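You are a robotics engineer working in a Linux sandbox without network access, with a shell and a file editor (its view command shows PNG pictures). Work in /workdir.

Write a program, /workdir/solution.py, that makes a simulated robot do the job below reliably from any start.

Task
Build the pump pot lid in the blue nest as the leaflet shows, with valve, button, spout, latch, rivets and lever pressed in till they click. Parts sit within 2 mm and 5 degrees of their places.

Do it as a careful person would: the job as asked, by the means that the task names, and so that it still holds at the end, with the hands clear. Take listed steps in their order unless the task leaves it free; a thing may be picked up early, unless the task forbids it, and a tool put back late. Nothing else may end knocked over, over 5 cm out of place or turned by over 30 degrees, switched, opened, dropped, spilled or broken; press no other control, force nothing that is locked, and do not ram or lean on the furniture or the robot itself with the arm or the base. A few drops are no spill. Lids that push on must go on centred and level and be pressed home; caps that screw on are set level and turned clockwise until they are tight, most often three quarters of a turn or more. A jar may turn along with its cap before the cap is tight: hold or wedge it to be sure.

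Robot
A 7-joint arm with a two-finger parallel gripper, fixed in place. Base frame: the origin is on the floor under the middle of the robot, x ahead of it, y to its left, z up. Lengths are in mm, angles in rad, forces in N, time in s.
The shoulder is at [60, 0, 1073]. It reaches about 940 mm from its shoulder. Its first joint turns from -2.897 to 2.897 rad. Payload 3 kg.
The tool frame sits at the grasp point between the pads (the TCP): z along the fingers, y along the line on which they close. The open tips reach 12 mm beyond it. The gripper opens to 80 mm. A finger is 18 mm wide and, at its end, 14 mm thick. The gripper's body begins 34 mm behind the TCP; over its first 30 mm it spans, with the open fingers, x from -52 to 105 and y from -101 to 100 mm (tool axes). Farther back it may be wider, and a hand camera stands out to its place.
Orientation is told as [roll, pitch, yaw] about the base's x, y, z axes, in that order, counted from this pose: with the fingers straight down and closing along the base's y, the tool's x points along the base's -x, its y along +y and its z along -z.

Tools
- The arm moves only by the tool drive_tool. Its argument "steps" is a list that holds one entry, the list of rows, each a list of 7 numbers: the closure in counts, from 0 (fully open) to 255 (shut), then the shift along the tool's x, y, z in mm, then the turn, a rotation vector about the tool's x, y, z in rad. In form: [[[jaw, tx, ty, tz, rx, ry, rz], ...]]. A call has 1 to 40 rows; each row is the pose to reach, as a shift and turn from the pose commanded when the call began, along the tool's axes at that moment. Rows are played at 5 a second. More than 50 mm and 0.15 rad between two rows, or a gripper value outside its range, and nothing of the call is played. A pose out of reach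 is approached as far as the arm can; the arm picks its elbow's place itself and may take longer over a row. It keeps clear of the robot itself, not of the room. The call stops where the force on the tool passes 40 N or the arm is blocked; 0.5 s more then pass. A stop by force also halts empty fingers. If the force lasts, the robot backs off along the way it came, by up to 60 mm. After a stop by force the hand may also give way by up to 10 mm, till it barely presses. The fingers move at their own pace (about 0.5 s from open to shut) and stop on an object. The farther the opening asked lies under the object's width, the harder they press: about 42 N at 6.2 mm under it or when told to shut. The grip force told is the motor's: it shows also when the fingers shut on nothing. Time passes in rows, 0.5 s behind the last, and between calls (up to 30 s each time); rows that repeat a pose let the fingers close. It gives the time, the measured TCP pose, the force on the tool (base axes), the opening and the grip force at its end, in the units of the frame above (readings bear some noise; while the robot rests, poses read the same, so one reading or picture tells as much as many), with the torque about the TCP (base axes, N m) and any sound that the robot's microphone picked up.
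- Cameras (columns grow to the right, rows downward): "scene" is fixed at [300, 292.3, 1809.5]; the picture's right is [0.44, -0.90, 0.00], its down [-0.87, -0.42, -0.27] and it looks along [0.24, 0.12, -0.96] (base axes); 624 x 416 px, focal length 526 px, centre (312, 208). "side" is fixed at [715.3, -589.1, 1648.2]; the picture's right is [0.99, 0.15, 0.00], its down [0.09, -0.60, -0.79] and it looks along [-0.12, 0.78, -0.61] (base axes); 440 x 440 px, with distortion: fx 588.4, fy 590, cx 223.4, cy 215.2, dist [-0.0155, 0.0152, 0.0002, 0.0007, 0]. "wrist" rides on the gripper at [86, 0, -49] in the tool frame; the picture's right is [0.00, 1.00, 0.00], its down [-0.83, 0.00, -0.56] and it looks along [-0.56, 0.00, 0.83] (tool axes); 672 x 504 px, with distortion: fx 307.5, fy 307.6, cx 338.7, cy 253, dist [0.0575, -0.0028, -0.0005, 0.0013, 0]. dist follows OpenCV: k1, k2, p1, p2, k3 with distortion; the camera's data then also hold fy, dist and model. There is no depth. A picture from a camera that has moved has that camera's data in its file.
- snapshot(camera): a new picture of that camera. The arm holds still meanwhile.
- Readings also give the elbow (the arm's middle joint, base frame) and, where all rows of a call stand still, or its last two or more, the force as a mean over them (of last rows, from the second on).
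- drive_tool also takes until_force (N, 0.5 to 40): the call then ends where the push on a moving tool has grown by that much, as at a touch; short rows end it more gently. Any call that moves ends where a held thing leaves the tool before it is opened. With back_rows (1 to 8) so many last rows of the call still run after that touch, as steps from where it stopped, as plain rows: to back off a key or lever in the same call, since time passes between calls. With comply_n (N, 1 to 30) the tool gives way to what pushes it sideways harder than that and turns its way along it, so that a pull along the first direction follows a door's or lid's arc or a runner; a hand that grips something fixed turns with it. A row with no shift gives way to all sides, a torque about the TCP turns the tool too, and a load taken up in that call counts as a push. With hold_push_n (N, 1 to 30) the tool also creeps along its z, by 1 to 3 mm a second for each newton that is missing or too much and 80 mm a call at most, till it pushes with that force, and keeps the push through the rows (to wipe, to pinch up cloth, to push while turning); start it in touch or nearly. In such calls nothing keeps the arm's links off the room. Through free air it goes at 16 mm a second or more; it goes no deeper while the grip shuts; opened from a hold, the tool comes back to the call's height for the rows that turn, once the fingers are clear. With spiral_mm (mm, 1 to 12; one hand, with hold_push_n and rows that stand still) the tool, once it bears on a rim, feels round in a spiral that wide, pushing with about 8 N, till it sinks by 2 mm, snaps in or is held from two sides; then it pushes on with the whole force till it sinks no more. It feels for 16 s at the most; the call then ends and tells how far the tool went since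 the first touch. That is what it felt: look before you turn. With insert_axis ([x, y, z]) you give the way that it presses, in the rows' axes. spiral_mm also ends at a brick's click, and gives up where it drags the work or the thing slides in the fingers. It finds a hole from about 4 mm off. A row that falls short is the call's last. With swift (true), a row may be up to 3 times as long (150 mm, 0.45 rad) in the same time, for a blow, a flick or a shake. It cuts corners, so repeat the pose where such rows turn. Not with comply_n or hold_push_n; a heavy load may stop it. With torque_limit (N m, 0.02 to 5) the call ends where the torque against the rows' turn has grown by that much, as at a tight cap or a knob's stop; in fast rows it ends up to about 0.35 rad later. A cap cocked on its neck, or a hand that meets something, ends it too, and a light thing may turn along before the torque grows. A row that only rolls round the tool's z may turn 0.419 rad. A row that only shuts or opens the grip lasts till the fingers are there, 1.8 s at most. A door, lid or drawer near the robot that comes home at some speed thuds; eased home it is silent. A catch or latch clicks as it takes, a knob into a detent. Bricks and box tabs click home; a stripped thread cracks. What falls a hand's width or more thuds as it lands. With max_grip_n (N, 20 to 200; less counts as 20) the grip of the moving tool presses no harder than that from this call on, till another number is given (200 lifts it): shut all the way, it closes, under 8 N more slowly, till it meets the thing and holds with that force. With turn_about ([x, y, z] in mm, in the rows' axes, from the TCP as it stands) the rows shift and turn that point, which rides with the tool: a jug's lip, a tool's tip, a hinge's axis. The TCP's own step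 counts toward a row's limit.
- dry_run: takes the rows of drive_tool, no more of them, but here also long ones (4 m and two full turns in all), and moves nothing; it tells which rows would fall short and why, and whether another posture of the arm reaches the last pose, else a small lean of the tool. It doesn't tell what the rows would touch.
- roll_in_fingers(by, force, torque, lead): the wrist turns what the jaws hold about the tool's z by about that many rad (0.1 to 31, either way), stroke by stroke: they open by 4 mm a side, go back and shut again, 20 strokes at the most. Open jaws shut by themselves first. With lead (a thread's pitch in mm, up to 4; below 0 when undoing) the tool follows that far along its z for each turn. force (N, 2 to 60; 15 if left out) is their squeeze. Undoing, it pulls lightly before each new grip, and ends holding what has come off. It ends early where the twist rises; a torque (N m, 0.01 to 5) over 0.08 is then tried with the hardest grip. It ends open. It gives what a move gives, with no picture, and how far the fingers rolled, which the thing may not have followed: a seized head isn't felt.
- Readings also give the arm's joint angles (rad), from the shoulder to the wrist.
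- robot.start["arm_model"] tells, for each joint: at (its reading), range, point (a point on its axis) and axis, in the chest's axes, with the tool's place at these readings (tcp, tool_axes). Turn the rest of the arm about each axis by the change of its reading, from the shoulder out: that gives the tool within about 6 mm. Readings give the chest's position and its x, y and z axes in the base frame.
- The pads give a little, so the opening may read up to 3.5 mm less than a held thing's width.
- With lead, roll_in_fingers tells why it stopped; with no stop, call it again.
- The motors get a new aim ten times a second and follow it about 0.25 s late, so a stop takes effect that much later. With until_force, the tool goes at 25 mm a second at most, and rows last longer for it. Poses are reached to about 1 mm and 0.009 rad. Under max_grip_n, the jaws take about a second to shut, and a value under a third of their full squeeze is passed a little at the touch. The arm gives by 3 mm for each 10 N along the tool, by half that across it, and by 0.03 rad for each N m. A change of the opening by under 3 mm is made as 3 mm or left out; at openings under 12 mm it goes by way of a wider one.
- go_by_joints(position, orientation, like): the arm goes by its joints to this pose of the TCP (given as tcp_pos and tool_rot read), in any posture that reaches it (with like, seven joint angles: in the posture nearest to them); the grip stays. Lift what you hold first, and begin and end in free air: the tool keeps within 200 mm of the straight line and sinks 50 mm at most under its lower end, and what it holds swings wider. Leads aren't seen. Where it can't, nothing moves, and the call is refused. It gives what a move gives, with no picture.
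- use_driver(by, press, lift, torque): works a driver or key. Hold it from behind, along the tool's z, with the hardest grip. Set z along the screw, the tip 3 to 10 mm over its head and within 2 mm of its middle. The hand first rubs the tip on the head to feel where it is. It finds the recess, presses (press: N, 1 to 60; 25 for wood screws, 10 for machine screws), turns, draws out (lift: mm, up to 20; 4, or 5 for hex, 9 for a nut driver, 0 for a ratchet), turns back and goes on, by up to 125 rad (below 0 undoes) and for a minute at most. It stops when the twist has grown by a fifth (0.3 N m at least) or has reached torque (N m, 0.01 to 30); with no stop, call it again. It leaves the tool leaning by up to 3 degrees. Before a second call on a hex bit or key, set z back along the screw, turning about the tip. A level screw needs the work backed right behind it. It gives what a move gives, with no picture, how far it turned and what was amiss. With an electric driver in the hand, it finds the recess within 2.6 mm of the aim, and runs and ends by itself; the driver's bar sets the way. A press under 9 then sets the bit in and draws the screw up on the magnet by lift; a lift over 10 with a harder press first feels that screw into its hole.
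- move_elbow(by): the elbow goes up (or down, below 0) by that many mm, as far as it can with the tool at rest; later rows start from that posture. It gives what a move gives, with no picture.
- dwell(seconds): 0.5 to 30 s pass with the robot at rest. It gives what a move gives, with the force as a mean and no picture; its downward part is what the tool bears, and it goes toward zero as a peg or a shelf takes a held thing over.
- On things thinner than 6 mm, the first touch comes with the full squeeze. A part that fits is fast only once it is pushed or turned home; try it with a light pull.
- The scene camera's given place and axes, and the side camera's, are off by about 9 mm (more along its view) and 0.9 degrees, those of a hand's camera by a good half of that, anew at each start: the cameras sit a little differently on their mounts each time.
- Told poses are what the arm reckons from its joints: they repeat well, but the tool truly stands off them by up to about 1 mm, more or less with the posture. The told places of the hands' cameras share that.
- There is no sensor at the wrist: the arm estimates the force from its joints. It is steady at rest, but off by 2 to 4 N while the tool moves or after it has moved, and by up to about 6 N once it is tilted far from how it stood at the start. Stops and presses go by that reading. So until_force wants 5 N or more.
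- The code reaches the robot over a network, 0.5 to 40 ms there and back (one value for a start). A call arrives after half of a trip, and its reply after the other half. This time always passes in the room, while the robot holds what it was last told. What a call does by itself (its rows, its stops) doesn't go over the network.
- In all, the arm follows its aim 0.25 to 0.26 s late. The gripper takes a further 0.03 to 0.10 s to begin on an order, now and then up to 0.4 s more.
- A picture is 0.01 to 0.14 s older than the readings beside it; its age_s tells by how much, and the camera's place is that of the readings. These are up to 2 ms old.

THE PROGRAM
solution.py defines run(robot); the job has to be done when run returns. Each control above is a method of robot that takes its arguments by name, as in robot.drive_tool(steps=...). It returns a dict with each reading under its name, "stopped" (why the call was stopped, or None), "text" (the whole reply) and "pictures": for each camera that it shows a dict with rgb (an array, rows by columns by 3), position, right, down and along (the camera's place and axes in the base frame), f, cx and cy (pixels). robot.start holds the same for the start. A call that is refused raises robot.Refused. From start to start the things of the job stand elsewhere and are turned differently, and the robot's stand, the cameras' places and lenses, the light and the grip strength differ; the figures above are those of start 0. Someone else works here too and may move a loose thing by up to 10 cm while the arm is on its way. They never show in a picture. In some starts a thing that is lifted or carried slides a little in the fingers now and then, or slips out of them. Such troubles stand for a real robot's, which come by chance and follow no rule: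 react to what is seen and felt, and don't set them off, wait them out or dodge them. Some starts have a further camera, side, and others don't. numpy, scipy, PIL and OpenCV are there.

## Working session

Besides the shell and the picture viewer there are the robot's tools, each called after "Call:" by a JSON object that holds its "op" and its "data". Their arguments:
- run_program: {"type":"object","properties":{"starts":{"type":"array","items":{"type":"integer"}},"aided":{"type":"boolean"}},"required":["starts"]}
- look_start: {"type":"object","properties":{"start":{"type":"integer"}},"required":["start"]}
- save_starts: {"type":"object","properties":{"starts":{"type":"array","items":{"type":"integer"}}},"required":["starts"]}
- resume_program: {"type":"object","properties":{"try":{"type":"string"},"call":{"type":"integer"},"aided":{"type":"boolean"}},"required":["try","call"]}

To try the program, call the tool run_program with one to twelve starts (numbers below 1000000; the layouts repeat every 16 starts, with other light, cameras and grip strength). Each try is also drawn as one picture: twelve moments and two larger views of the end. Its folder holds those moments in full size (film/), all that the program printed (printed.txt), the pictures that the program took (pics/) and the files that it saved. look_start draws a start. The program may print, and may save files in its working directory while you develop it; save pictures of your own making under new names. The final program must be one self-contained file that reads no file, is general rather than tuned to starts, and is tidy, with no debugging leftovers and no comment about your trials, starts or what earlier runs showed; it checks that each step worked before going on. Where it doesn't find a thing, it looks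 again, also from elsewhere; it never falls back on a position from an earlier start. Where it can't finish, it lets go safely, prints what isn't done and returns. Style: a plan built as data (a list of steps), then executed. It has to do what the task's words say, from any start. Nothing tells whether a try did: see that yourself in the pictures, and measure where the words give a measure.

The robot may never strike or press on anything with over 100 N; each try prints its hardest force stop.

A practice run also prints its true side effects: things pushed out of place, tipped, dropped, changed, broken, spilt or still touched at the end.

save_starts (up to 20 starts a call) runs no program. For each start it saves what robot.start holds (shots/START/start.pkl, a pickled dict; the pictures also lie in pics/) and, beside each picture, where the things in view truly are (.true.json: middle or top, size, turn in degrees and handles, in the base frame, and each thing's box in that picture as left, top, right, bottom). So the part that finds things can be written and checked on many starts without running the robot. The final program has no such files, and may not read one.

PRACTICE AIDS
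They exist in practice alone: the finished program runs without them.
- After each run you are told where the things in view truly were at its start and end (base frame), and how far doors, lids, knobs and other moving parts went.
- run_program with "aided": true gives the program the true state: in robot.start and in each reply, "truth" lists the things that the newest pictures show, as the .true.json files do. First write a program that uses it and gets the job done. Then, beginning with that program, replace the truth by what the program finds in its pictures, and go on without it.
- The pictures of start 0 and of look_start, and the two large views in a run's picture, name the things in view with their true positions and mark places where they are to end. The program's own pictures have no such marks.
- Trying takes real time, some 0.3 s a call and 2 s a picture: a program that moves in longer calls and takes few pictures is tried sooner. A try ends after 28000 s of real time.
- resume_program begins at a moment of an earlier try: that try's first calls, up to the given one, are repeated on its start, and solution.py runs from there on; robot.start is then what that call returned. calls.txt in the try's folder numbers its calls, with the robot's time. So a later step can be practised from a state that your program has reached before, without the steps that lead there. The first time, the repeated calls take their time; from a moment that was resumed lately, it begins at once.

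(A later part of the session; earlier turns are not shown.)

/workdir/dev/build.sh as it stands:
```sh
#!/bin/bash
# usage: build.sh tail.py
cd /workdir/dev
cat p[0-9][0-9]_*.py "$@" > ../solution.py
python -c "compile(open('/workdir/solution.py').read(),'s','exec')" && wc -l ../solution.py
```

```bash
cd /workdir/dev; cat p85_worker.py p90_main.py; cat d1.py st.py s1.py show.py ed.py
```

```text
# ---------------------------------------------------------------------------
# Handling the parts
# ---------------------------------------------------------------------------

HOVER = 50.0
TOUCH = 8.0
PRESSES = (12, 19, 25, 30, 33)
SOFT_GRIP, FIRM_GRIP = 20, 200

SLIDES = (1.5, 3.0, 4.5, 6.0, 8.0)


def raised(where, height):
    return shift(0, 0, height) @ where


class Worker(Scout):
    def sockets(self, thing):
        """The free holes of the rack in which this thing can stand."""
        rack, part = self.bench.rack, thing.part
        berths = [Berth(rack.pose @ socket, rack, part.peg - part.proud, 7.0) for socket in part.sockets if rack]
        return [berth for berth in berths
                if all(other.distance(berth.pose[None, :3, 3])[0] > 8 for other in self.bench.parts)]

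    def take(self, thing, move):
        arm, part = self.arm, thing.part
        self.travel(raised(move.source @ move.tool, HOVER), move.hold.opening)
        view, others = self.snap(), self.bench.solids(thing)
        if len(view.visible(part.shape, move.source, view.in_the_way(others, thing.middle, part.radius))) > 20:
            seen = fit([view], part, move.source, (0.3, 0.3, 0.2, 0.003, 0.003, 0.01), others, (3, 2))
            score = edge_match([view], part, seen, others)
            say(" hover", view.number, score, difference(seen, move.source)[:3])  #dbg
            keep(view, "hover", [(part, seen)])  #dbg
            if score < 0.35:
                raise Trouble(f"the {part.name} isn't where it was")
            move.source = seen
        grip = move.source @ move.tool
        if not (arm.move(raised(grip, 8), until_force=TOUCH + 2) and arm.move(grip, step=2.5, until_force=TOUCH)):
            if arm.at[2, 3] > grip[2, 3] + 1.5:
                raise Trouble(f"the fingers met something at the {part.name}")
        arm.set_jaws(0, max_grip_n=SOFT_GRIP if part in (SPRING, BELLOWS) else FIRM_GRIP)
        say(" grip", arm.opening, move.hold.width, difference(arm.at, grip)[:3])  #dbg
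        if not max(0.8, move.hold.width - 4.5) < arm.opening < move.hold.width + 1.5:
            arm.set_jaws(move.hold.opening)
            raise Trouble(f"the fingers didn't get the {part.name}")
        self.bench.parts.remove(thing)
        self.load, self.width = part, arm.opening
        self.held = shift(apply(inverse(arm.at), grip[:3, 3]) * (1, 0, 1)) @ inverse(move.tool)
        arm.move(raised(arm.at, 30), until_force=20)

    def holding(self):
        return self.load is not None and self.arm.opening > max(0.5 * self.width, self.width - 6)

    def let_go(self, where, opening):
        """Opens the fingers and lifts them clear; the part is then expected at this pose."""
        self.bench.parts.append(Thing(self.load, where))
        self.load = None
        self.arm.set_jaws(opening)
        self.arm.move(raised(self.arm.at, 35), until_force=20)
        return self.bench.parts[-1]

    def see_load(self, view, move):
        """Measures how the part sits in the fingers; it may have slid downward at any time since it was taken."""
        if not self.holding():
            raise Trouble(f"the {self.load.name} slipped out")
        part, guess = self.load, view.tool @ self.held
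        ways = [-Z] + [way for way in [-guess[:3, :3] @ move.source[2, :3]] if way[2] > -0.9]
        ways += [unit(sum(ways))] * (len(ways) - 1)
        seen, score = best_fit([view], part, guess, [way * length for way in ways for length in SLIDES],
                               (0.4, 0.3, 0.4, 0.01, 0.02, 0.01), axes=view.tool)
        say(" load", view.number, score, difference(seen, guess)[:3], rotvec(inverse(view.tool) @ seen @ inverse(self.held)), "err", self.err(part, seen))  #dbg
        self.held = inverse(view.tool) @ seen

    def aim(self, move):
        """The part's goal, measured from here."""
        view, base = self.snap(), move.berth.base
        self.see_load(view, move)
        load = view.tool @ self.held
        if base is None:
            keep(view, "aim", [(self.load, load)])  #dbg
            return move.target
        others = [*self.bench.solids(base), (self.load.shape, load)]
        seen = fit([view], base.part, base.pose, (0.4, 0.4, 0.2, 0.002, 0.002, 0.004), others, (3, 2, 2))
        say(" base", edge_match([view], base.part, seen, others), difference(seen, base.pose))  #dbg
        keep(view, "aim", [(self.load, load), (base.part, seen)])  #dbg
        return seen @ inverse(base.pose) @ move.target

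    def lower(self, move):
        """Lowers the part into its berth; gives its pose there, or None if it doesn't go in."""
        arm, berth, target = self.arm, move.berth, move.target

        def tool_at(height):
            return raised(target, height) @ inverse(self.held)

        def is_in():
            height = (arm.at @ self.held)[2, 3] - target[2, 3]
            return berth.base is None or height < max(move.short + 2.5, min(berth.entry - 3, 6))

        self.travel(tool_at(berth.entry + 16))
        target = self.aim(move)
        arm.move(tool_at(berth.entry + 8), until_force=TOUCH)
        arm.move(tool_at(berth.entry + 3), step=2.5, until_force=TOUCH)
        arm.move(tool_at(move.short - 1.5 * (move.short == 0)), step=2.5, until_force=TOUCH)
        say(" down", difference(arm.at, tool_at(0))[:3], arm.force, LOG[-1][-1])  #dbg
        if not is_in() and self.holding():
            arm.feel_in(4)
            say(" FEEL", difference(arm.at, tool_at(0))[:3], arm.force, [l[:60] for l in LOG[-1][-1]])  #dbg
        if is_in():
            return target
        arm.move(raised(arm.at, berth.entry + 10), until_force=20)
        return None

    def carry(self, thing, move, press):
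        """Takes the thing to the move's berth; if that fails, back to where it was. Gives it as it then should be."""
        try:
            self.take(thing, move)
            target = self.lower(move)
            target = self.lower(move) if target is None else target
            if target is None:
                raise Trouble(f"the {thing.part.name} doesn't go in")
            if press and move.short < 1.5 and self.arm.at[2, 2] < -0.95:
                self.arm.press(PRESSES)
                say(" pressed", (self.arm.at @ self.held)[2, 3] - target[2, 3])  #dbg
            return self.let_go(target, move.hold.opening), True
        except Trouble as trouble:
            print(f"Trying again, as {trouble}.")
            say("TROUBLE", trouble)  #dbg
            return (thing if self.load is None else self.put_back(thing, move)), False

    def put_back(self, thing, move):
        where = move.source
        if self.holding():
            self.travel(raised(where, thing.part.peg + 15) @ inverse(self.held))
            self.arm.move(raised(where, 0.5) @ inverse(self.held), step=3.0, until_force=TOUCH)
        if not self.holding():
            below = apply(self.arm.at @ self.held, thing.part.middle)
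            where = level(*below[:2], self.bench.height(below)) @ thing.part.rests[0]
        return self.let_go(where, move.hold.opening)

    def push_home(self, thing):
        """Presses on the part's top with the shut fingers."""
        arm = self.arm
        top = thing.middle * (1, 1, 0) + Z * (thing.skin[:, 2].max() + TIP)
        terrain = Terrain(self.bench, [other for other in self.bench.things if other is not thing])
        heading = bearing(top - arm.model.shoulder)
        tools = [tool_pose(top, yaw) for yaw in heading + np.arange(-1.5, 3.0, 0.1)]
        tool = max(tools, key=lambda tool: min(terrain.clearance(terrain.easy, tool, finger_points(0))[0], 4)
                   - 0.1 * abs(arm.model.split(tool)[1] - arm.yaw))
        self.travel(raised(tool, 15), 0)
        arm.move(raised(tool, -1.5), step=2.5, until_force=TOUCH)
        say(" touch", arm.at[2, 3] - top[2], arm.force, LOG[-1][-1])  #dbg
        arm.press(PRESSES)
        say(" pushed", arm.at[2, 3] - top[2], arm.force)  #dbg
        arm.move(raised(tool, 30))

    def build(self, step):
        bench = self.bench
        base = next(thing for thing in bench.fixtures if thing.part is step.base)
        seat = Berth(base.pose @ step.seat, base, step.entry, step.slack)
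        thing = min((thing for thing in bench.parts if thing.part is step.part), key=lambda t: norm(t.middle - base.middle), default=None)
        for _ in range(8):
            thing = self.locate(step.part, thing)
            move = Planner(bench, self.arm, thing).best_move([seat], self.sockets(thing))
            if move is None:
                raise Trouble(f"there is no way to take the {step.part.name}")
            say(" move", move.cost, "w", move.hold.width, "lean", *[round(math.degrees(math.acos(min(1, -(w @ move.tool)[2, 2]))) * np.sign((w @ move.tool)[2, 0])) for w in (move.source, move.target)], "short", move.short, "SEAT" if move.berth is seat else "RACK" if move.berth.base else "ASIDE")  #dbg
            clicks = self.arm.clicks
            thing, arrived = self.carry(thing, move, step.clicks and move.berth is seat)
            if arrived and move.berth is seat:
                if step.clicks and self.arm.clicks == clicks:
                    self.push_home(thing)
                bench.parts.remove(thing)
                views = [self.look(thing.middle, 140 + step.part.radius, lean) for lean in (0.0, 0.6)]
                others = bench.solids()
                seen = fit(views, step.part, thing.pose, (2, 2, 3, 0.05, 0.05, 0.05), others)
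                d = difference(inverse(base.pose) @ seen, step.seat)  #dbg
                say(" SEATED", step.part.name, views[0].number, agreement(views, step.part, seen, others), d[:3], "tilt", math.degrees(math.acos(min(1, seen[2, 2]))), "yaw", 0.0 if step.part.round else d[5] * 57.3, "click", self.arm.clicks - clicks, "err", self.err(step.part, seen))  #dbg
                for view in views: keep(view, "seated", [(step.part, seen)])  #dbg
                thing.pose = level(*seen[:2, 3], seat.pose[2, 3], bearing((seen if not step.part.round else seat.pose)[:3, 0]))
                bench.fixtures.append(thing)
                return
        raise Trouble(f"the {step.part.name} won't go in")


# ---------------------------------------------------------------------------
# The plan
# ---------------------------------------------------------------------------

@dataclasses.dataclass
class Step:
    """A part, what it goes on and where; how far it goes in, how short it may be let go, and whether it clicks."""
    part: Part
    base: Part
    seat: np.ndarray
    entry: float
    slack: float
    clicks: bool


PLAN = [
    Step(HOUSING, JIG, shift(0, 0, 12), 19, 0, False),
    Step(VALVE, HOUSING, shift(0, 0, 28.5), 10, 0, True),
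    Step(SPRING, HOUSING, shift(0, 0, 18), 23, 2, False),
    Step(BELLOWS, HOUSING, shift(0, 0, 18), 33, 2, False),
    Step(BUTTON, HOUSING, shift(0, 0, 58.6), 7, 0, True),
    Step(LATCH, HOUSING, shift(0, 58.3, 54), 21, 10, True),
    Step(SPOUT, HOUSING, shift(0, -81, 38), 24.7, 6, True),
    Step(COVER, HOUSING, shift(0, 0, 50.5), 24, 0, False),
    *(Step(RIVET, COVER, shift(*place, 10), 14.1, 6, True) for place in RIVET_PLACES),
    Step(LEVER, COVER, shift(42, 0, 10), 9, 0, True),
]


def run(robot):
    worker, to_do = Worker(robot), list(PLAN)
    try:
        worker.locate_jig()
        worker.calibrate()
        worker.survey([step.part for step in PLAN])
        while to_do:
            worker.build(to_do[0])
            del to_do[0]
    except (Trouble, robot.Refused) as trouble:
        print(f"Stopped: {trouble}. Not built in: {', '.join(step.part.name for step in to_do)}.")
    finally:  #dbg
        worker.dump("end")  #dbg
        open("log.txt", "w").write("\n".join(" ".join(map(str, row)) for row in LOG))  #dbg
from st import *
from multiprocessing import Pool
def one(s):
    t=time.time()
    if s.isdigit():
        s=int(s); vs,jig,rack=loadcal(s); views=[v for v in vs if v.tag in('cal','sur','rack')]
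    else:
        w,b=restore(s,'survey'); views=w.views; jig=b.jig.pose; s=int(s.split('start')[1])%16
    b=Bench(jig,np.array([60,0,1073.])); b.chart(views); b.rack=r=b.find(views,RACK); b.fixtures.append(r); r.pose=level(*r.pose[:2,3],b.top,bearing(r.pose[:3,0])); txt=[]; tr=truths(s)
    for part in sorted([st.part for st in PLAN],key=SEARCH_ORDER.index):
        th=b.find(views,part)
        if th is None: txt.append('MISSING '+part.name); continue
        b.parts.append(th); e=min(norm(c-th.middle) for p,c,_ in tr if p is part)
        txt.append(f'{part.name[:2]}{th.score*100:.0f}'+(f' E{e:.0f}' if e>3 else ''))
    b.chart(views)
    pickle.dump(([(th.part.name,th.pose) for th in b.parts],b.room,b.foreign),open(f'found{s}.pkl','wb'))
    return ' '.join(txt)+f' {time.time()-t:.0f}s',chart(b)
if __name__=='__main__':
    S=sys.argv[1:] or [str(k) for k in range(16)]
    R=Pool(2).map(one,S,1)
    for s,r in zip(S,R): print(s,r[0])
    grid([r[1] for r in R],4)
from show import *
class R:
    def __init__(s,start): s.start=start
def restore(run,tag='end'):
    run=glob.glob(f'/workdir/runs/{run}')[0]; d=pickle.load(open(f'{run}/state_{tag}.pkl','rb'))
    w=Worker(R(d['start'])); b=w.bench=Bench(d['jig'],w.arm.model.shoulder); b.room,b.foreign,b.area=d['room'],d['foreign'],d['area']; w.mount=d['mount']; w.arm.told=d['at']
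    b.fixtures+=[Thing(NAMES[n],p) for n,p in d['fixtures'][1:]]; b.rack=next((t for t in b.fixtures if t.part is RACK),None); b.parts=[Thing(NAMES[n],p) for n,p in d['parts']]
    w.views=[lv(f) for f in sorted(glob.glob(run+'/v*survey.pkl'))]
    return w,b
def chart(b):
    im=np.dstack([b.area*80,np.minimum(b.room*3,255),np.minimum(b.foreign*2,255)]).astype(np.uint8)
    for th in b.things: im[b.cells(th.skin)]=255
    return np.ascontiguousarray(im[::-1])
if __name__=='__main__':
    grid([chart(restore(r,'survey')[1]) for r in sys.argv[1:]],2)
# offline planning of the whole sequence
from data import *
from multiprocessing import Pool
class R:
    def __init__(s,k): s.start=pickle.load(open(f'/workdir/shots/{k}/start.pkl','rb'))
def setup(s):
    mount,jig,rack=pickle.load(open(f'cal{s}.pkl','rb')); jig=level(*jig[:3,3],bearing(jig[:3,0])); rack=level(*rack[:3,3],bearing(rack[:3,0]))
    found,room,foreign=pickle.load(open(f'found{s}.pkl','rb'))
    w=Worker(R(s)); b=w.bench=Bench(jig,w.arm.model.shoulder); b.rack=Thing(RACK,rack); b.fixtures.append(b.rack); b.room,b.foreign=room,foreign
    b.parts=[Thing(NAMES[n],p) for n,p in found]
    return w,b
def lean(T): return round(math.degrees(math.acos(min(1,-T[2,2])))*(1 if T[2,0]>0 else -1))
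def one(s):
    w,b=setup(s); txt=[]; t=time.time()
    for step in PLAN:
        base=next((x for x in b.fixtures if x.part is step.base),None)
        th=min((x for x in b.parts if x.part is step.part),key=lambda x:norm(x.middle-b.jig.middle),default=None)
        if th is None or base is None: txt.append('NO '+step.part.name); continue
        seat=Berth(base.pose@step.seat,base,step.entry,step.slack); out=step.part.name[:3]
        for k in range(4):
            m=Planner(b,w.arm,th).best_move([seat],w.sockets(th))
            if m is None: out+=' FAIL'; th.pose=seat.pose; break
            out+=f" {'' if m.berth is seat else 'R' if m.berth.base else 'A'}{m.cost:.1f}"
            l=[lean(x@m.tool) for x in(m.source,m.target)]
            if max(map(abs,l))>5: out+=f'({l[0]},{l[1]})'
            if m.short>.5: out+=f's{m.short:.0f}'
            th.pose=m.target
            if m.berth is seat: break
        txt.append(out); b.parts.remove(th); b.fixtures.append(th)
    return ' | '.join(txt)+f' {time.time()-t:.0f}s'
if __name__=='__main__':
    S=[int(a) for a in sys.argv[1:]] or range(16)
    for s,r in zip(S,Pool(2).imap(one,S)): print(s,r,flush=True)
from data import *
NAMES.update(jig=JIG,rack=RACK)
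def lv(f):
    o=pickle.load(open(f,'rb')); v=View(o['picture']); v.pose=o['pose']; v.tool=o['tool']; v.fingers=[(finger_shape(round(o['opening'])),v.tool)]; v.name=os.path.basename(f)[:-4]
    v.items=[(NAMES[n],w) for n,w in o['items']]; return v
def tile(v,size=400,k=1.5,marks=True):
    p,w=v.items[0]; m=apply(w,p.middle); half=max(45,k*p.radius*v.focal[0]/norm(m-v.eye))
    items=[(q.shape,x,[(r.shape,y) for r,y in v.items if r is not q]) for q,x in v.items] if marks else []
    im=overlay(v,items,v.project(m),half,size/2/half); return cv2.resize(im,(size,size))
if __name__=='__main__':
    run=glob.glob(f'/workdir/runs/{sys.argv[1]}')[0]; fs=[f for a in sys.argv[2:] for f in sorted(glob.glob(f'{run}/v{a}*.pkl'))]
    n=len(fs); cols=min(n,4 if n>6 or n==4 else 3)
    grid([tile(lv(f),int(os.environ.get('S',320 if n>3 else 420)),float(os.environ.get('K',1.6)),not os.environ.get('RAW')) for f in fs],cols)
def sub(f,a,b,n=1):
    s=open(f).read(); assert a in s,(f,a); open(f,'w').write(s.replace(a,b,n))
def between(f,a,b,new):
    s=open(f).read(); i=s.index(a); j=s.index(b,i) if b else len(s); open(f,'w').write(s[:i]+new+s[j:])
```

```bash
cd /workdir/dev; export OMP_NUM_THREADS=1; ./build.sh; ls ../runs; (timeout 560 python d1.py > /tmp/d1.txt 2>&1; cat /tmp/d1.txt)
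```

```text
1809 ../solution.py
002_start2
003_start0
004_start7
005_start0
006_start0
006_start1
006_start2
006_start3
006_start4
006_start5
006_start6
006_start7
007_start10
007_start11
007_start12
007_start13
007_start14
007_start15
007_start8
007_start9
008_start5
009_start0
009_start10
009_start11
009_start5
010_start0
010_start10
010_start11
010_start5
0 co83 ho75 be81 bu78 la80 le82 va70 sp65 sp75 ri88 ri87 ri86 22s
1 co66 ho62 be74 bu72 la72 le78 va71 sp85 sp70 ri80 ri79 ri75 17s
2 co86 ho78 be80 bu81 la80 le86 va72 sp60 sp79 ri88 ri80 ri87 28s
3 co88 ho74 be84 bu75 la85 le77 va70 sp71 sp76 ri86 ri86 ri87 15s
4 co85 ho76 be87 bu65 la77 le80 va77 sp69 sp77 ri87 ri82 ri73 30s
5 co73 ho64 be68 bu72 la82 le79 va74 sp76 sp79 ri86 ri86 ri82 26s
6 co88 ho72 be74 bu65 la82 le80 va69 sp78 sp75 ri85 ri84 ri77 25s
7 co85 ho82 be81 bu79 la85 le79 va76 sp68 sp80 ri89 ri77 ri71 29s
8 co69 ho60 be70 bu54 la65 le77 va70 sp65 sp73 ri80 ri79 ri64 40s
9 co88 ho81 be82 bu82 la82 le80 va76 sp75 sp74 ri85 ri87 ri87 14s
10 co80 ho66 be81 bu80 la83 le82 va77 sp77 sp80 ri87 ri83 ri78 16s
11 co86 ho69 be86 bu72 la73 le79 va71 sp80 sp75 ri84 ri85 ri85 12s
12 co58 ho78 be86 bu70 la78 le81 va79 sp67 sp77 ri85 ri84 ri83 21s
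13 co71 ho69 be85 bu66 la77 le82 va76 sp66 sp48 E536 ri83 ri79 ri84 44s
14 co81 ho75 be77 bu65 la73 le80 va77 sp66 sp76 ri86 ri86 ri64 37s
15 co87 ho80 be88 bu72 la85 le82 va71 sp73 sp79 ri85 ri82 ri78 16s
```

Call:
{"op": "run_program", "data": {"starts": [5,11,0,12], "aided": true}}

```text
start 5: the program ran to its end; ended at 904 s after 626 calls; force stops 0; side effects: none; picture: runs/011_start5/film.png
truly, at the start (base frame, mm): black lid housing middle [313.0, 623.0, 779.0], turned 45.0 degrees; large steel spring middle [160.0, 668.0, 766.0], turned 106.0 degrees; white pump bellows middle [254.0, 766.0, 770.0], turned 103.0 degrees; blue lid cover middle [718.0, 382.0, 764.0], turned 114.0 degrees; green air valve middle [564.0, 317.0, 781.0], turned -45.0 degrees; grey pump button middle [468.0, 613.0, 764.0], turned 117.0 degrees; chrome spout middle [366.0, 420.0, 761.0], turned 133.0 degrees; red thumb latch middle [557.0, 174.0, 757.0], turned -64.0 degrees; white push rivet middle [632.0, 603.0, 756.0], turned -47.0 degrees; white push rivet middle [643.0, 114.0, 756.0], turned 63.0 degrees; white push rivet middle [746.0, 222.0, 756.0], turned 122.0 degrees; yellow lock lever middle [594.0, 285.0, 783.0], turned -45.0 degrees
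truly, at the end (base frame, mm): black lid housing middle [497.0, 482.0, 791.0], turned -45.0 degrees; large steel spring middle [507.0, 492.0, 796.0], turned 53.0 degrees; white pump bellows middle [506.0, 491.0, 800.0], turned 60.0 degrees; blue lid cover middle [507.0, 491.0, 827.0], turned -45.0 degrees; green air valve middle [506.0, 492.0, 792.0], turned -106.0 degrees; grey pump button middle [506.0, 491.0, 828.0], turned 130.0 degrees; chrome spout middle [454.0, 440.0, 794.0], turned -45.0 degrees; red thumb latch middle [551.0, 536.0, 809.0], turned -45.0 degrees; white push rivet middle [547.0, 502.0, 822.0], turned -131.0 degrees; white push rivet middle [495.0, 451.0, 822.0], turned 71.0 degrees; white push rivet middle [477.0, 521.0, 822.0], turned 135.0 degrees; yellow lock lever middle [531.0, 456.0, 827.0], turned -45.0 degrees; leaflet middle [752.0, 700.0, 883.0], turned -48.0 degrees
Trying again, as the hand was held up on its way.

start 11: the program ran to its end; ended at 286 s after 211 calls; force stops 0; side effects: none; picture: runs/011_start11/film.png
truly, at the start (base frame, mm): black lid housing middle [154.0, 774.0, 779.0], turned -15.0 degrees; large steel spring middle [368.0, 737.0, 766.0], turned -105.0 degrees; white pump bellows middle [278.0, 630.0, 770.0], turned -28.0 degrees; blue lid cover middle [693.0, 403.0, 764.0], turned -73.0 degrees; green air valve middle [494.0, 387.0, 781.0], turned -45.0 degrees; grey pump button middle [311.0, 458.0, 764.0], turned 105.0 degrees; chrome spout middle [544.0, 442.0, 761.0], turned 76.0 degrees; red thumb latch middle [549.0, 553.0, 757.0], turned -3.0 degrees; white push rivet middle [593.0, 361.0, 756.0], turned 98.0 degrees; white push rivet middle [450.0, 270.0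, 756.0], turned -88.0 degrees; white push rivet middle [508.0, 516.0, 756.0], turned -171.0 degrees; yellow lock lever middle [524.0, 355.0, 783.0], turned -45.0 degrees
truly, at the end (base frame, mm): black lid housing middle [426.0, 553.0, 791.0], turned -45.0 degrees; large steel spring middle [437.0, 563.0, 796.0], turned -150.0 degrees; white pump bellows middle [436.0, 563.0, 800.0], turned -33.0 degrees; blue lid cover middle [693.0, 403.0, 764.0], turned -73.0 degrees; green air valve middle [436.0, 563.0, 792.0], turned -44.0 degrees; grey pump button middle [436.0, 563.0, 828.0], turned 121.0 degrees; chrome spout middle [544.0, 442.0, 761.0], turned 76.0 degrees; red thumb latch middle [549.0, 553.0, 757.0], turned -3.0 degrees; white push rivet middle [593.0, 361.0, 756.0], turned 98.0 degrees; white push rivet middle [450.0, 270.0, 756.0], turned -88.0 degrees; white push rivet middle [508.0, 516.0, 756.0], turned -171.0 degrees; yellow lock lever middle [524.0, 355.0, 783.0], turned -45.0 degrees; leaflet middle [673.0, 775.0, 883.0], turned -39.0 degrees; box of air valves middle [955.0, 594.0, 835.0], turned -39.0 degrees; box of spouts middle [951.0, 598.0, 780.0], turned -48.0 degrees
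Trying again, as the hand was held up on its way.
Stopped: there is no way to take the latch. Not built in: latch, spout, cover, rivet, rivet, rivet, lever.

start 0: the program ran to its end; ended at 968 s after 649 calls; force stops 0; side effects: none; picture: runs/011_start0/film.png
truly, at the start (base frame, mm): black lid housing middle [328.0, 730.0, 779.0], turned 166.0 degrees; large steel spring middle [359.0, 443.0, 766.0], turned 1.0 degrees; white pump bellows middle [409.0, 328.0, 770.0], turned -140.0 degrees; blue lid cover middle [718.0, 424.0, 764.0], turned -154.0 degrees; green air valve middle [600.0, 281.0, 781.0], turned -45.0 degrees; grey pump button middle [491.0, 241.0, 764.0], turned -140.0 degrees; chrome spout middle [552.0, 319.0, 761.0], turned -25.0 degrees; red thumb latch middle [763.0, 143.0, 757.0], turned -166.0 degrees; white push rivet middle [469.0, 562.0, 756.0], turned 108.0 degrees; white push rivet middle [640.0, 120.0, 756.0], turned 111.0 degrees; white push rivet middle [655.0, 303.0, 756.0], turned 32.0 degrees; yellow lock lever middle [630.0, 249.0, 783.0], turned -45.0 degrees
truly, at the end (base frame, mm): black lid housing middle [532.0, 447.0, 791.0], turned -45.0 degrees; large steel spring middle [542.0, 457.0, 796.0], turned -42.0 degrees; white pump bellows middle [541.0, 457.0, 800.0], turned -164.0 degrees; blue lid cover middle [541.0, 457.0, 827.0], turned -44.0 degrees; green air valve middle [541.0, 457.0, 792.0], turned -64.0 degrees; grey pump button middle [541.0, 457.0, 828.0], turned -124.0 degrees; chrome spout middle [489.0, 405.0, 794.0], turned -45.0 degrees; red thumb latch middle [585.0, 502.0, 809.0], turned -45.0 degrees; white push rivet middle [582.0, 468.0, 822.0], turned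 -130.0 degrees; white push rivet middle [530.0, 416.0, 822.0], turned 64.0 degrees; white push rivet middle [511.0, 486.0, 822.0], turned -82.0 degrees; yellow lock lever middle [566.0, 423.0, 827.0], turned -44.0 degrees; leaflet middle [789.0, 661.0, 883.0], turned -49.0 degrees

start 12: the program ran to its end; ended at 1087 s after 738 calls; force stops 1, the hardest at 40 N; side effects: none; picture: runs/011_start12/film.png
truly, at the start (base frame, mm): black lid housing middle [485.0, 678.0, 779.0], turned 102.0 degrees; large steel spring middle [416.0, 461.0, 766.0], turned 70.0 degrees; white pump bellows middle [191.0, 650.0, 770.0], turned 174.0 degrees; blue lid cover middle [717.0, 484.0, 764.0], turned 66.0 degrees; green air valve middle [599.0, 352.0, 781.0], turned -45.0 degrees; grey pump button middle [316.0, 544.0, 764.0], turned -119.0 degrees; chrome spout middle [482.0, 335.0, 761.0], turned 112.0 degrees; red thumb latch middle [813.0, 337.0, 757.0], turned -60.0 degrees; white push rivet middle [501.0, 398.0, 756.0], turned -135.0 degrees; white push rivet middle [573.0, 429.0, 756.0], turned -78.0 degrees; white push rivet middle [631.0, 375.0, 756.0], turned -155.0 degrees; yellow lock lever middle [630.0, 320.0, 783.0], turned -45.0 degrees
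truly, at the end (base frame, mm): black lid housing middle [531.0, 518.0, 791.0], turned -45.0 degrees; large steel spring middle [540.0, 527.0, 796.0], turned 107.0 degrees; white pump bellows middle [541.0, 527.0, 800.0], turned -172.0 degrees; blue lid cover middle [540.0, 527.0, 827.0], turned -45.0 degrees; green air valve middle [540.0, 527.0, 792.0], turned -1.0 degrees; grey pump button middle [541.0, 527.0, 828.0], turned -122.0 degrees; chrome spout middle [479.0, 464.0, 794.0], turned -45.0 degrees; red thumb latch middle [584.0, 572.0, 809.0], turned -45.0 degrees; white push rivet middle [510.0, 557.0, 822.0], turned 26.0 degrees; white push rivet middle [581.0, 538.0, 824.0], turned 15.0 degrees; white push rivet middle [529.0, 487.0, 822.0], turned 80.0 degrees; yellow lock lever middle [565.0, 492.0, 827.0], turned -42.0 degrees; leaflet middle [755.0, 745.0, 883.0], turned -46.0 degrees
Trying again, as the button slipped out.
Trying again, as the hand was held up on its way.
Trying again, as the spout doesn't go in.
Trying again, as the hand was held up on its way.
```

View /workdir/runs/011_start0/film.png

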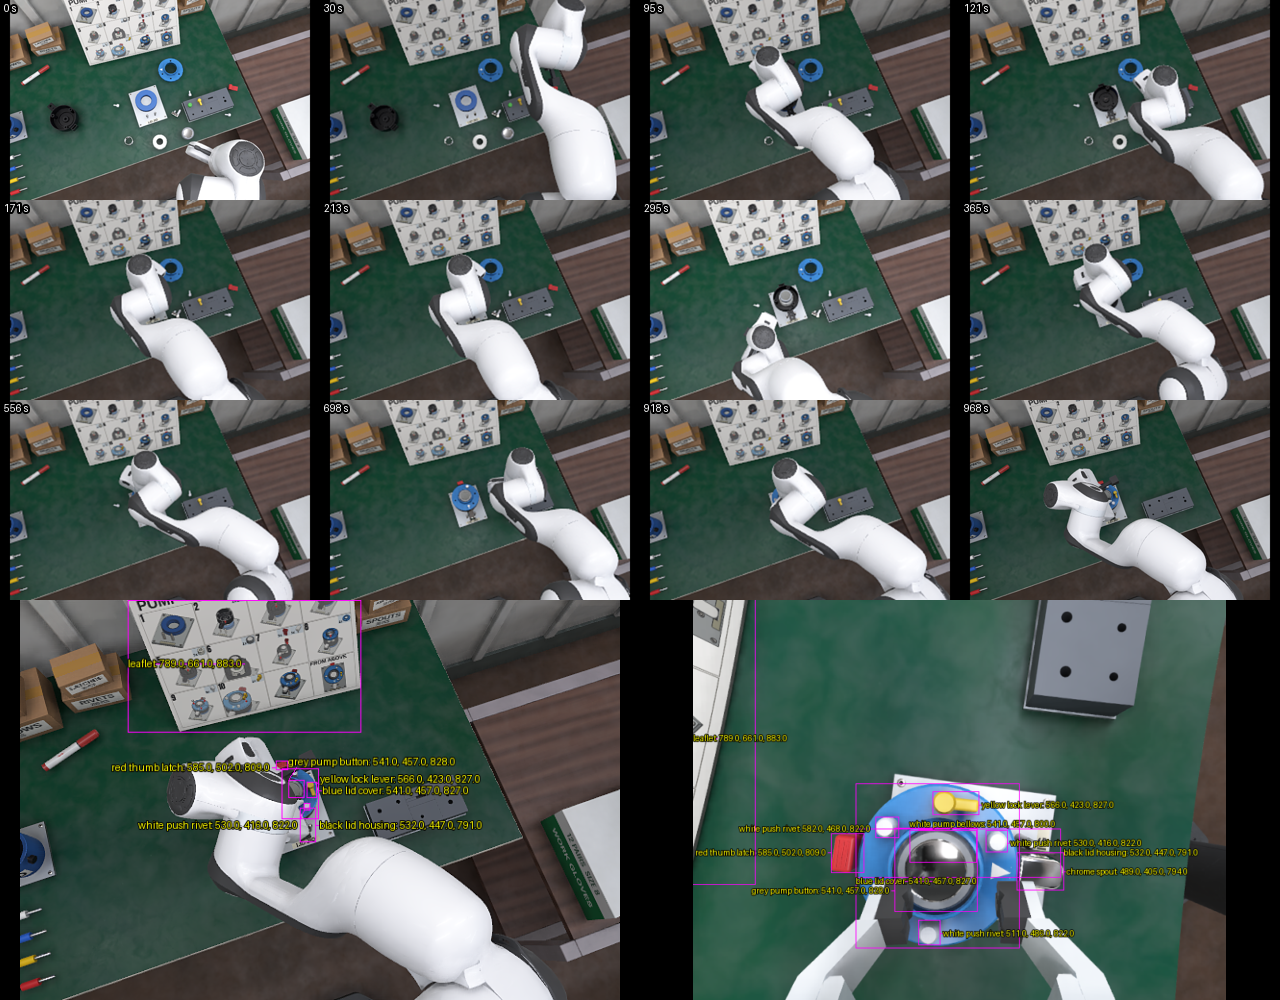

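```bash
cd /workdir/runs; sed -n '/SEATED latch/,$p' 011_start12/say.txt | cut -c1-210; echo; tail -12 011_start11/say.txt | cut -c1-200; grep -h SEATED 011_start0/say.txt 011_start5/say.txt | cut -c1-150
```

```text
 SEATED latch 57 0.84 [-1.8 -1.8 0.3] tilt 1.69 yaw 1.83 click 1 err [-0.6 -0.2 0.7]
inspect spout 59 [0.75] [.14 -.01 -.06] err [-1.5 0.2 0.3]
 move 3.37 w 33 lean -30 60 short 6.09 RACK
 hover 61 0.72 [-.08 -.10 -.03]
 grip 32.10 33 [0.3 -0.5 -.10]
 load 62 0.81 [-.07 -.12 -.03] [.00 .00 -.00] err [-1.2 -0.2 0.2]
 base 0.95 [0.4 -0.2 .02 .00 .00 -.00]
 down [-0.5 -0.3 5.7] [3.6 -0.9 2.1] []
inspect spout 63 [0.67, 0.69] [-.06 -0.7 -0.2] err [-0.3 -0.5 -0.5]
 move 0.95 w 22 lean 3 0 short 0.00 SEAT
 hover 65 0.51 [-.03 -.01 .03]
 grip 21.20 22 [0.3 0.7 0.6]
TROUBLE the hand was held up on its way
inspect spout 66 [0.07, 0.33, 0.75] [9.5 -1.0 -.09] err [-1.4 -.10 0.3]
 move 3.72 w 33 lean 40 -50 short 7.00 RACK
 hover 68 0.71 [-.09 0.2 -.01]
 grip 32.10 33 [0.5 -.08 0.7]
 load 69 0.78 [-0.3 -.02 .09] [-.01 .00 .00] err [-2.0 0.3 -.10]
 base 0.75 [-0.2 -0.4 -.03 .00 .00 .00]
 down [-0.3 -.01 7.0] [2.8 -0.5 1.8] []
inspect spout 70 [0.69] [-0.8 0.9 -0.4] err [-2.2 0.6 -0.9]
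 move 1.13 w 22 lean -5 -5 short 0.00 SEAT
 hover 72 0.47 [-.03 -.09 .00]
 grip 21.30 22 [-0.3 0.2 0.3]
 load 73 0.27 [.14 -0.4 -.06] [.00 .02 -.00] err [-1.8 -0.6 -1.5]
 base 0.77 [-1.3 -0.4 -.13 .00 -.00 .02]
 down [-0.6 1.1 22.4] [-0.4 0.2 4.1] ['stopped in row 6: touch']
 FEEL [-4.3 -0.4 12.3] [1.5 1.8 1.1] ['the tool went since the first touch: [-3.8, -0.5, -9.1]', 'stopped in row 2: it sank and bears again, or is held from t']
 load 74 0.45 [0.4 -0.4 0.2] [.01 .00 -.01] err [-1.2 -0.9 -1.3]
 base 0.88 [-1.0 -0.5 -.08 .00 -.00 .01]
 down [0.4 0.5 22.3] [1.4 1.1 2.2] ['stopped in row 5: touch']
 FEEL [-4.3 2.0 9.2] [0.4 1.5 3.1] ['the tool went since the first touch: [-4.3, 2.1, -11.7]', 'stopped in row 2: it sank and bears again, or is held from t']
TROUBLE the spout doesn't go in
inspect spout 75 [0.7] [-.12 0.6 -.07] err [-2.1 1.2 -0.6]
 move 1.08 w 22 lean -4 0 short 0.00 SEAT
 hover 77 0.58 [.03 .02 .03]
 grip 21.30 22 [0.2 -.12 0.2]
 load 78 0.37 [.10 .15 0.3] [.01 -.02 -.00] err [-0.8 1.9 -1.1]
 base 0.37 [.09 -.00 -.01 .00 -.00 -.00]
 down [-.10 -0.7 -.07] [-0.8 -1.3 4.3] []
 pressed -6.16
 touch -1.94 [1.5 1.8 1.4] []
   pushing 26.84 7.80 [6.8 5.2 30.0] []
 pushed -7.74 [1.1 1.8 3.6]
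 SEATED spout 79 0.51 [0.6 0.8 -0.8] tilt 0.96 yaw -0.35 click 0 err [-.10 0.3 13.9]
inspect cover 81 [0.81] [0.2 0.2 -0.3] err [-1.0 -0.4 0.2]
 move 0.31 w 58.80 lean 10 10 short 0.00 SEAT
 hover 83 0.79 [0.3 -0.3 -.07]
 grip 58.20 58.80 [0.6 -0.2 0.6]
 load 84 0.64 [-.07 -0.3 -.06] [-.00 .00 .01] err [-0.7 -0.4 0.2]
 base 0.30 [0.5 0.4 .04 .00 .00 .00]
 down [-.00 -0.2 27.3] [1.1 -0.4 2.3] ['stopped in row 4: touch']
 FEEL [2.3 -0.8 16.7] [0.9 1.2 1.3] ['the tool went since the first touch: [2.3, -0.6, -10.5]', 'stopped in row 2: it sank and bears again, or is held from t']
 load 85 0.64 [-.03 -0.5 .09] [-.00 .02 .00] err [-1.1 0.3 -0.5]
 base 0.40 [-0.5 -0.2 -.10 .00 .00 .00]
 down [0.6 0.7 14.7] [1.8 0.5 2.3] ['stopped in row 10: touch']
 FEEL [1.2 -1.8 5.7] [-0.6 1.0 0.9] ['the tool went since the first touch: [0.3, -2.2, -8.8]', 'stopped in row 2: it sank and bears again, or is held from t']
 SEATED cover 86 0.74 [.01 -1.8 3.8] tilt 3.32 yaw 3.08 click 0 err [-0.8 -0.6 -0.3]
inspect rivet 88 [0.86] [-.10 0.3 -.07] err [-1.0 0.4 0.7]
 move 2.15 w 24.20 lean 25 25 short 0.00 ASIDE
 hover 90 0.86 [0.5 -.00 .04]
 grip 23.10 24.20 [0.6 -0.3 -0.4]
 load 91 0.82 [0.3 -.02 0.3] [-.01 -.00 .00] err [-.10 0.2 .10]
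 down [0.6 0.4 -0.4] [1.7 -1.0 4.9] []
inspect rivet 92 [0.87] [-.09 0.3 -.02] err [-0.5 -0.2 0.7]
 move 3.48 w 13 lean 45 -45 short 6.64 RACK
 hover 94 0.85 [-0.2 .00 .03]
 grip 11.40 13 [0.3 -0.2 0.3]
 load 95 0.91 [-0.2 -.03 .12] [-.00 -.01 .00] err [0.2 1.6 0.7]
 base 0.80 [-.04 -0.2 -0.3 .00 -.00 -.00]
 down [0.7 0.6 7.2] [2.3 3.0 2.8] []
inspect rivet 96 [0.72] [0.7 0.8 0.4] err [-1.1 0.7 0.5]
 move 0.92 w 13 lean 2 5 short 5.23 SEAT
 hover 98 0.77 [-0.2 .06 -.02]
 grip 11.40 13 [.14 -0.2 0.4]
 load 99 0.61 [-.15 -0.2 0.2] [-.00 .01 -.00] err [-1.7 -0.7 -0.2]
 base 0.48 [-0.2 0.4 -.05 .00 -.00 -.00]
 down [-0.6 .09 5.1] [-.10 0.4 0.2] []
 touch 3.55 [2.0 0.5 1.6] ['stopped in row 7: touch']
   pushing 13.28 1.00 [-0.6 -2.7 21.7] ['heard: snap']
 pushed 3.45 [1.9 1.1 3.5]
 SEATED rivet 100 0.67 [-0.8 0.4 2.8] tilt 0.74 yaw 0.00 click 1 err [-0.7 .10 -0.5]
inspect rivet 102 [0.87] [-0.2 -.12 -.09] err [-1.0 -.10 0.8]
 move 0.48 w 13 lean -15 -15 short 0.14 ASIDE
 hover 104 0.82 [.00 .13 .08]
 grip 11.40 13 [-0.2 0.2 0.3]
TROUBLE the hand was held up on its way
inspect rivet 105 [0.04, 0.86] [6.3 -9.9 .05] err [-1.2 -0.2 0.7]
 move 3.40 w 13 lean 45 -45 short 6.64 RACK
 hover 107 0.84 [-.07 0.2 .02]
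 grip 11.40 13 [-.08 .11 .01]
 load 108 0.81 [-.11 -0.2 -.06] [-.00 -.00 .00] err [-1.6 1.3 .10]
 base 0.84 [-0.3 -.04 -0.4 -.00 -.00 .00]
 down [0.2 0.6 7.0] [3.5 3.2 3.6] []
inspect rivet 109 [0.71] [0.9 0.4 -0.5] err [-1.2 0.2 -0.6]
 move 0.83 w 13 lean -2 0 short 0.00 SEAT
 hover 111 0.77 [.11 .05 .06]
 grip 11.10 13 [-.01 -0.6 0.9]
 load 112 0.74 [-0.2 0.2 0.4] [-.00 .01 .00] err [-1.4 0.5 -0.5]
 base 0.17 [-.12 0.3 .01 .00 -.00 -.00]
 down [-.02 0.9 3.0] [1.5 1.9 1.8] ['stopped in row 8: touch']
   pushing 17.92 0.60 [-2.7 -2.4 31.7] []
 pressed 2.78
 touch 3.52 [1.8 0.2 2.2] ['stopped in row 7: touch']
   pushing 9.20 1.30 [-0.8 -1.9 15.7] ['heard: snap']
 pushed 2.32 [1.6 .10 3.1]
 SEATED rivet 113 0.67 [-0.7 1.5 1.4] tilt 1.11 yaw 0.00 click 1 err [-1.8 .10 .10]
inspect rivet 115 [0.87] [-0.2 -0.3 .10] err [-1.0 .00 0.7]
 move 3.56 w 13 lean -25 65 short 6.03 RACK
 hover 117 0.79 [.02 -0.2 .09]
 grip 11.30 13 [0.3 0.4 .15]
 load 118 0.64 [-0.2 .05 .01] [.00 .02 .00] err [-0.8 -0.2 -0.3]
 base 0.96 [.00 -.10 .06 -.00 -.00 -.00]
 down [0.3 -.12 6.2] [-1.6 -0.2 1.5] []
inspect rivet 119 [0.61, 0.71] [-0.4 0.2 -0.3] err [-1.4 0.2 -.00]
 move 0.66 w 13 lean 2 5 short 0.00 SEAT
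 hover 121 0.81 [-.08 -.11 .04]
 grip 11.60 13 [.01 -.13 -.01]
 load 122 0.62 [-.11 0.2 0.3] [-.00 .01 -.00] err [-0.8 0.5 -0.4]
 base 0.65 [-0.3 0.5 .06 -.00 -.00 .00]
 down [0.4 -.10 15.2] [0.4 0.5 1.6] ['stopped in row 3: touch']
 FEEL [-2.2 1.1 2.7] [0.5 1.0 1.6] ['the tool went since the first touch: [-2.7, 1.1, -12.3]', 'stopped in row 2: it sank and bears again, or is held from t']
   pushing 8.80 1.40 [-2.6 -3.4 16.0] ['heard: snap']
 pressed 1.35
 SEATED rivet 123 0.66 [-2.5 0.4 2.0] tilt 0.25 yaw 0.00 click 1 err [-1.4 .00 0.7]
inspect lever 125 [0.79] [-.11 -.02 -.12] err [-1.4 0.4 -.10]
 move 0.28 w 29.70 lean 0 0 short 0.00 SEAT
 hover 127 0.83 [-.08 .10 -.01]
 grip 28.30 29.70 [-0.4 -0.3 0.7]
 load 128 0.50 [-.10 .04 0.3] [-.00 .01 .00] err [-1.2 0.5 0.4]
 base 0.78 [-0.3 1.3 0.2 -.00 -.00 -.00]
 down [0.8 0.3 10.0] [1.4 0.5 3.2] ['stopped in row 4: touch']
 FEEL [-1.5 -0.9 2.1] [2.5 .10 2.3] ['the tool went since the first touch: [-2.5, -1.4, -7.9]', 'stopped in row 2: it sank and bears again, or is held from t']
   pushing 8.96 1.40 [.10 -3.2 16.3] ['heard: snap']
 pressed 0.78
 SEATED lever 129 0.80 [-1.2 -1.0 1.2] tilt 1.94 yaw 0.87 click 1 err [-1.2 .00 -0.4]

 SEATED bellows 36 0.74 [-1.0 -0.8 .06] tilt 1.52 yaw 0.00 click 0 err [-1.8 0.6 -0.7]
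inspect button 38 [0.78] [-0.4 -0.5 -0.4] err [-1.0 -0.3 .00]
 move 0.02 w 50 lean -1 0 short 0.00 SEAT
 hover 40 0.68 [-.06 -.04 0.3]
 grip 49.10 50 [0.4 .04 0.4]
 load 41 0.52 [.09 -.13 .08] [-.00 .01 -.00] err [-1.0 -0.5 -0.4]
 base 0.76 [0.7 -0.2 .06 .00 .00 -.00]
 down [0.3 .12 0.8] [0.7 -0.8 3.6] []
   pushing 4.80 1.20 [-0.4 -1.2 12.2] ['heard: snap']
 pressed -0.31
 SEATED button 42 0.73 [0.2 1.2 0.9] tilt 1.72 yaw 0.00 click 1 err [-0.9 0.3 0.5]
inspect latch 44 [0.82] [-0.2 -.14 -0.7] err [-1.7 .00 -0.6]
 SEATED housing 13 0.68 [-0.2 0.6 -0.2] tilt 0.20 yaw 0.14 click 0 err [-0.9 -1.8 -0.8]
 SEATED valve 19 0.85 [.09 0.5 0.2] tilt 0.95 yaw 0.00 click 1 err [-0.8 -1.9 -0.5]
 SEATED spring 25 0.58 [0.9 1.2 -0.7] tilt 1.95 yaw 0.00 click 0 err [.10 -0.4 -1.3]
 SEATED bellows 31 0.79 [1.1 0.3 -.10] tilt 0.71 yaw 0.00 click 0 err [-0.3 -0.9 -1.1]
 SEATED button 37 0.78 [1.1 0.6 .11] tilt 2.10 yaw 0.00 click 1 err [.00 -1.7 -0.5]
 SEATED latch 51 0.82 [0.5 0.5 -.14] tilt 2.71 yaw -0.87 click 1 err [-0.2 -1.5 -0.4]
 SEATED spout 65 0.58 [-0.4 -0.3 1.3] tilt 0.58 yaw -0.90 click 1 err [-0.5 -2.3 .10]
 SEATED cover 71 0.66 [-0.8 0.5 0.9] tilt 0.39 yaw 1.05 click 0 err [-0.4 -2.3 -.00]
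 SEATED rivet 85 0.53 [0.9 .11 1.6] tilt 0.68 yaw 0.00 click 1 err [0.7 -2.1 -0.5]
 SEATED rivet 99 0.59 [.13 .04 2.0] tilt 0.97 yaw 0.00 click 1 err [-0.6 -1.2 -.10]
 SEATED rivet 113 0.58 [0.3 -1.6 4.2] tilt 1.46 yaw 0.00 click 1 err [-0.4 -2.3 2.1]
 SEATED lever 119 0.85 [.03 -0.4 2.0] tilt 1.21 yaw -0.02 click 1 err [-0.5 -1.9 -0.5]
 SEATED housing 13 0.68 [-0.2 -.04 -.08] tilt 0.33 yaw -0.15 click 0 err [-.00 -0.7 .00]
 SEATED valve 19 0.66 [-0.5 -.08 -0.3] tilt 1.23 yaw 0.00 click 1 err [1.1 -0.7 -0.4]
 SEATED spring 30 0.51 [0.8 -1.1 -0.6] tilt 4.15 yaw 0.00 click 0 err [-0.2 -2.2 -0.6]
 SEATED bellows 36 0.73 [0.2 1.0 .13] tilt 1.53 yaw 0.00 click 0 err [0.9 -1.4 -0.2]
 SEATED button 42 0.71 [0.6 1.0 0.4] tilt 1.04 yaw 0.00 click 1 err [0.6 -0.6 0.4]
 SEATED latch 56 0.75 [1.2 -0.2 -0.8] tilt 2.49 yaw -0.13 click 1 err [-.10 -2.9 -0.5]
 SEATED spout 70 0.53 [-0.3 1.4 -0.8] tilt 1.34 yaw 1.04 click 1 err [0.2 0.5 -1.2]
 SEATED cover 76 0.74 [0.9 1.1 0.4] tilt 0.47 yaw -0.30 click 0 err [0.9 -0.9 0.2]
 SEATED rivet 90 0.65 [-0.5 -.00 2.0] tilt 1.02 yaw 0.00 click 1 err [0.2 -0.8 0.5]
 SEATED rivet 100 0.74 [-0.7 -0.3 1.6] tilt 0.65 yaw 0.00 click 1 err [-0.2 -0.6 .10]
 SEATED rivet 110 0.57 [0.6 -0.6 3.3] tilt 0.86 yaw 0.00 click 1 err [0.8 -1.2 1.8]
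 SEATED lever 116 0.80 [0.5 -0.9 2.3] tilt 1.47 yaw 0.28 click 1 err [-.00 -0.9 0.3]
```

```bash
cd /workdir/dev; export OMP_NUM_THREADS=1; K=2.2 S=400 python show.py 011_start12 073 074 078 079 080 084; grep -n "" ../runs/011_start12/log.txt | grep -i "stopped\|heard" | cut -c1-220 | sed -n 1,60p
```

```text
36:83.0 [552.5 575.8 834.4] [-0.2, -0.4, 1.0] 2.1 ['stopped in row 9: touch']
63:140.0 [542.  528.1 803.6] [-7.5, -9.7, 27.2] 16.6 ['heard: snap']
112:221.1 [540.7 527.5 816.9] [-0.8, 0.7, 1.1] 55.4 ['stopped in row 15: touch']
130:245.7 [315.6 545.1 861.3] [-0.7, 0.2, 0.7] 0.0 ['stopped in row 2: the held thing left the tool; the commanded pose is now the measured one']
158:289.8 [541.1 526.7 835.1] [-2.2, -1.1, 13.2] 48.9 ['heard: snap']
224:404.9 [586.6 571.8 850. ] [1.5, 0.0, 3.7] 23.3 ['stopped in row 8: touch']
225:413.9 [581.8 571.1 830.5] [1.2, -0.1, 4.6] 23.3 ['the tool went since the first touch: [-4.0, -0.1, -19.5]', 'stopped in row 2: it sank and bears again, or is held from two sides; the commanded pose is now the measur
228:416.6 [583.3 572.1 828.2] [-0.9, -2.1, 22.3] 23.3 ['heard: snap']
267:479.8 [687.7 233.1 861.5] [1.1, -0.8, 0.5] 0.0 ['stopped in row 1: the held thing left the tool; the commanded pose is now the measured one']
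268:480.4 [651.2 278.2 862.4] [1.0, 0.8, 1.5] 0.0 ['stopped in row 2: the held thing left the tool; the commanded pose is now the measured one']
306:544.3 [484.9 473.9 839.6] [-0.4, 0.2, 4.1] 21.3 ['stopped in row 6: touch']
307:553.2 [481.2 472.4 829.5] [1.5, 1.8, 1.1] 21.2 ['the tool went since the first touch: [-3.8, -0.5, -9.1]', 'stopped in row 2: it sank and bears again, or is held from two sides; the commanded pose is now the measured
314:560.9 [485.2 474.1 839.4] [1.4, 1.1, 2.2] 21.2 ['stopped in row 5: touch']
315:571.6 [480.5 475.6 826.3] [0.4, 1.5, 3.1] 21.2 ['the tool went since the first touch: [-4.3, 2.1, -11.7]', 'stopped in row 2: it sank and bears again, or is held from two sides; the commanded pose is now the measured
319:579.7 [686.3 229.5 818.7] [1.3, -0.3, 1.7] 21.2 ['stopped in row 9: touch']
340:609.1 [486.5 474.4 810.8] [0.6, 0.5, 3.1] 21.2 ['stopped in row 2: the force on the tool passed its limit at 40 N (the readings are from after the stop); the commanded pose is now the measured one']
373:663.6 [541.3 526.2 864.9] [1.1, -0.4, 2.3] 58.2 ['stopped in row 4: touch']
374:674.5 [543.6 525.6 854.3] [0.9, 1.2, 1.3] 58.2 ['the tool went since the first touch: [2.3, -0.6, -10.5]', 'stopped in row 2: it sank and bears again, or is held from two sides; the commanded pose is now the measured
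380:682.5 [540.9 526.5 852.1] [1.8, 0.5, 2.3] 58.2 ['stopped in row 10: touch']
381:689.9 [541.5 524.  843.1] [-0.6, 1.0, 0.9] 58.2 ['the tool went since the first touch: [0.3, -2.2, -8.8]', 'stopped in row 2: it sank and bears again, or is held from two sides; the commanded pose is now the measured
453:827.4 [580.  538.4 848.3] [2.0, 0.5, 1.6] 0.0 ['stopped in row 7: touch']
456:830.2 [580.6 538.8 847.3] [-0.6, -2.7, 21.7] 0.0 ['heard: snap']
457:831.0 [580.  538.7 848.2] [1.9, 1.1, 3.5] 0.0 ['heard: pop']
476:875.3 [350.8 502.9 828.3] [1.8, -0.4, 0.9] 0.0 ['stopped in row 24: the held thing left the tool; the commanded pose is now the measured one']
514:949.0 [509.3 555.  841.6] [1.5, 1.9, 1.8] 11.1 ['stopped in row 8: touch']
525:960.8 [508.5 555.3 848.3] [1.8, 0.2, 2.2] 0.0 ['stopped in row 7: touch']
527:962.7 [508.5 555.4 847. ] [-0.8, -1.9, 15.7] 0.0 ['heard: snap']
570:1032.2 [530.7 481.4 852.4] [0.4, 0.5, 1.6] 11.6 ['stopped in row 3: touch']
571:1036.6 [528.1 482.6 839.9] [0.5, 1.0, 1.6] 11.6 ['the tool went since the first touch: [-2.7, 1.1, -12.3]', 'stopped in row 2: it sank and bears again, or is held from two sides; the commanded pose is now the measure
573:1038.5 [529.  483.5 838.5] [-2.6, -3.4, 16.0] 11.6 ['heard: snap']
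598:1070.8 [565.9 493.4 847. ] [1.4, 0.5, 3.2] 28.3 ['stopped in row 4: touch']
599:1076.2 [563.6 492.2 839.1] [2.5, 0.1, 2.3] 28.3 ['the tool went since the first touch: [-2.5, -1.4, -7.9]', 'stopped in row 2: it sank and bears again, or is held from two sides; the commanded pose is now the measure
601:1078.1 [564.1 492.7 837.7] [0.1, -3.2, 16.3] 28.3 ['heard: snap']
```

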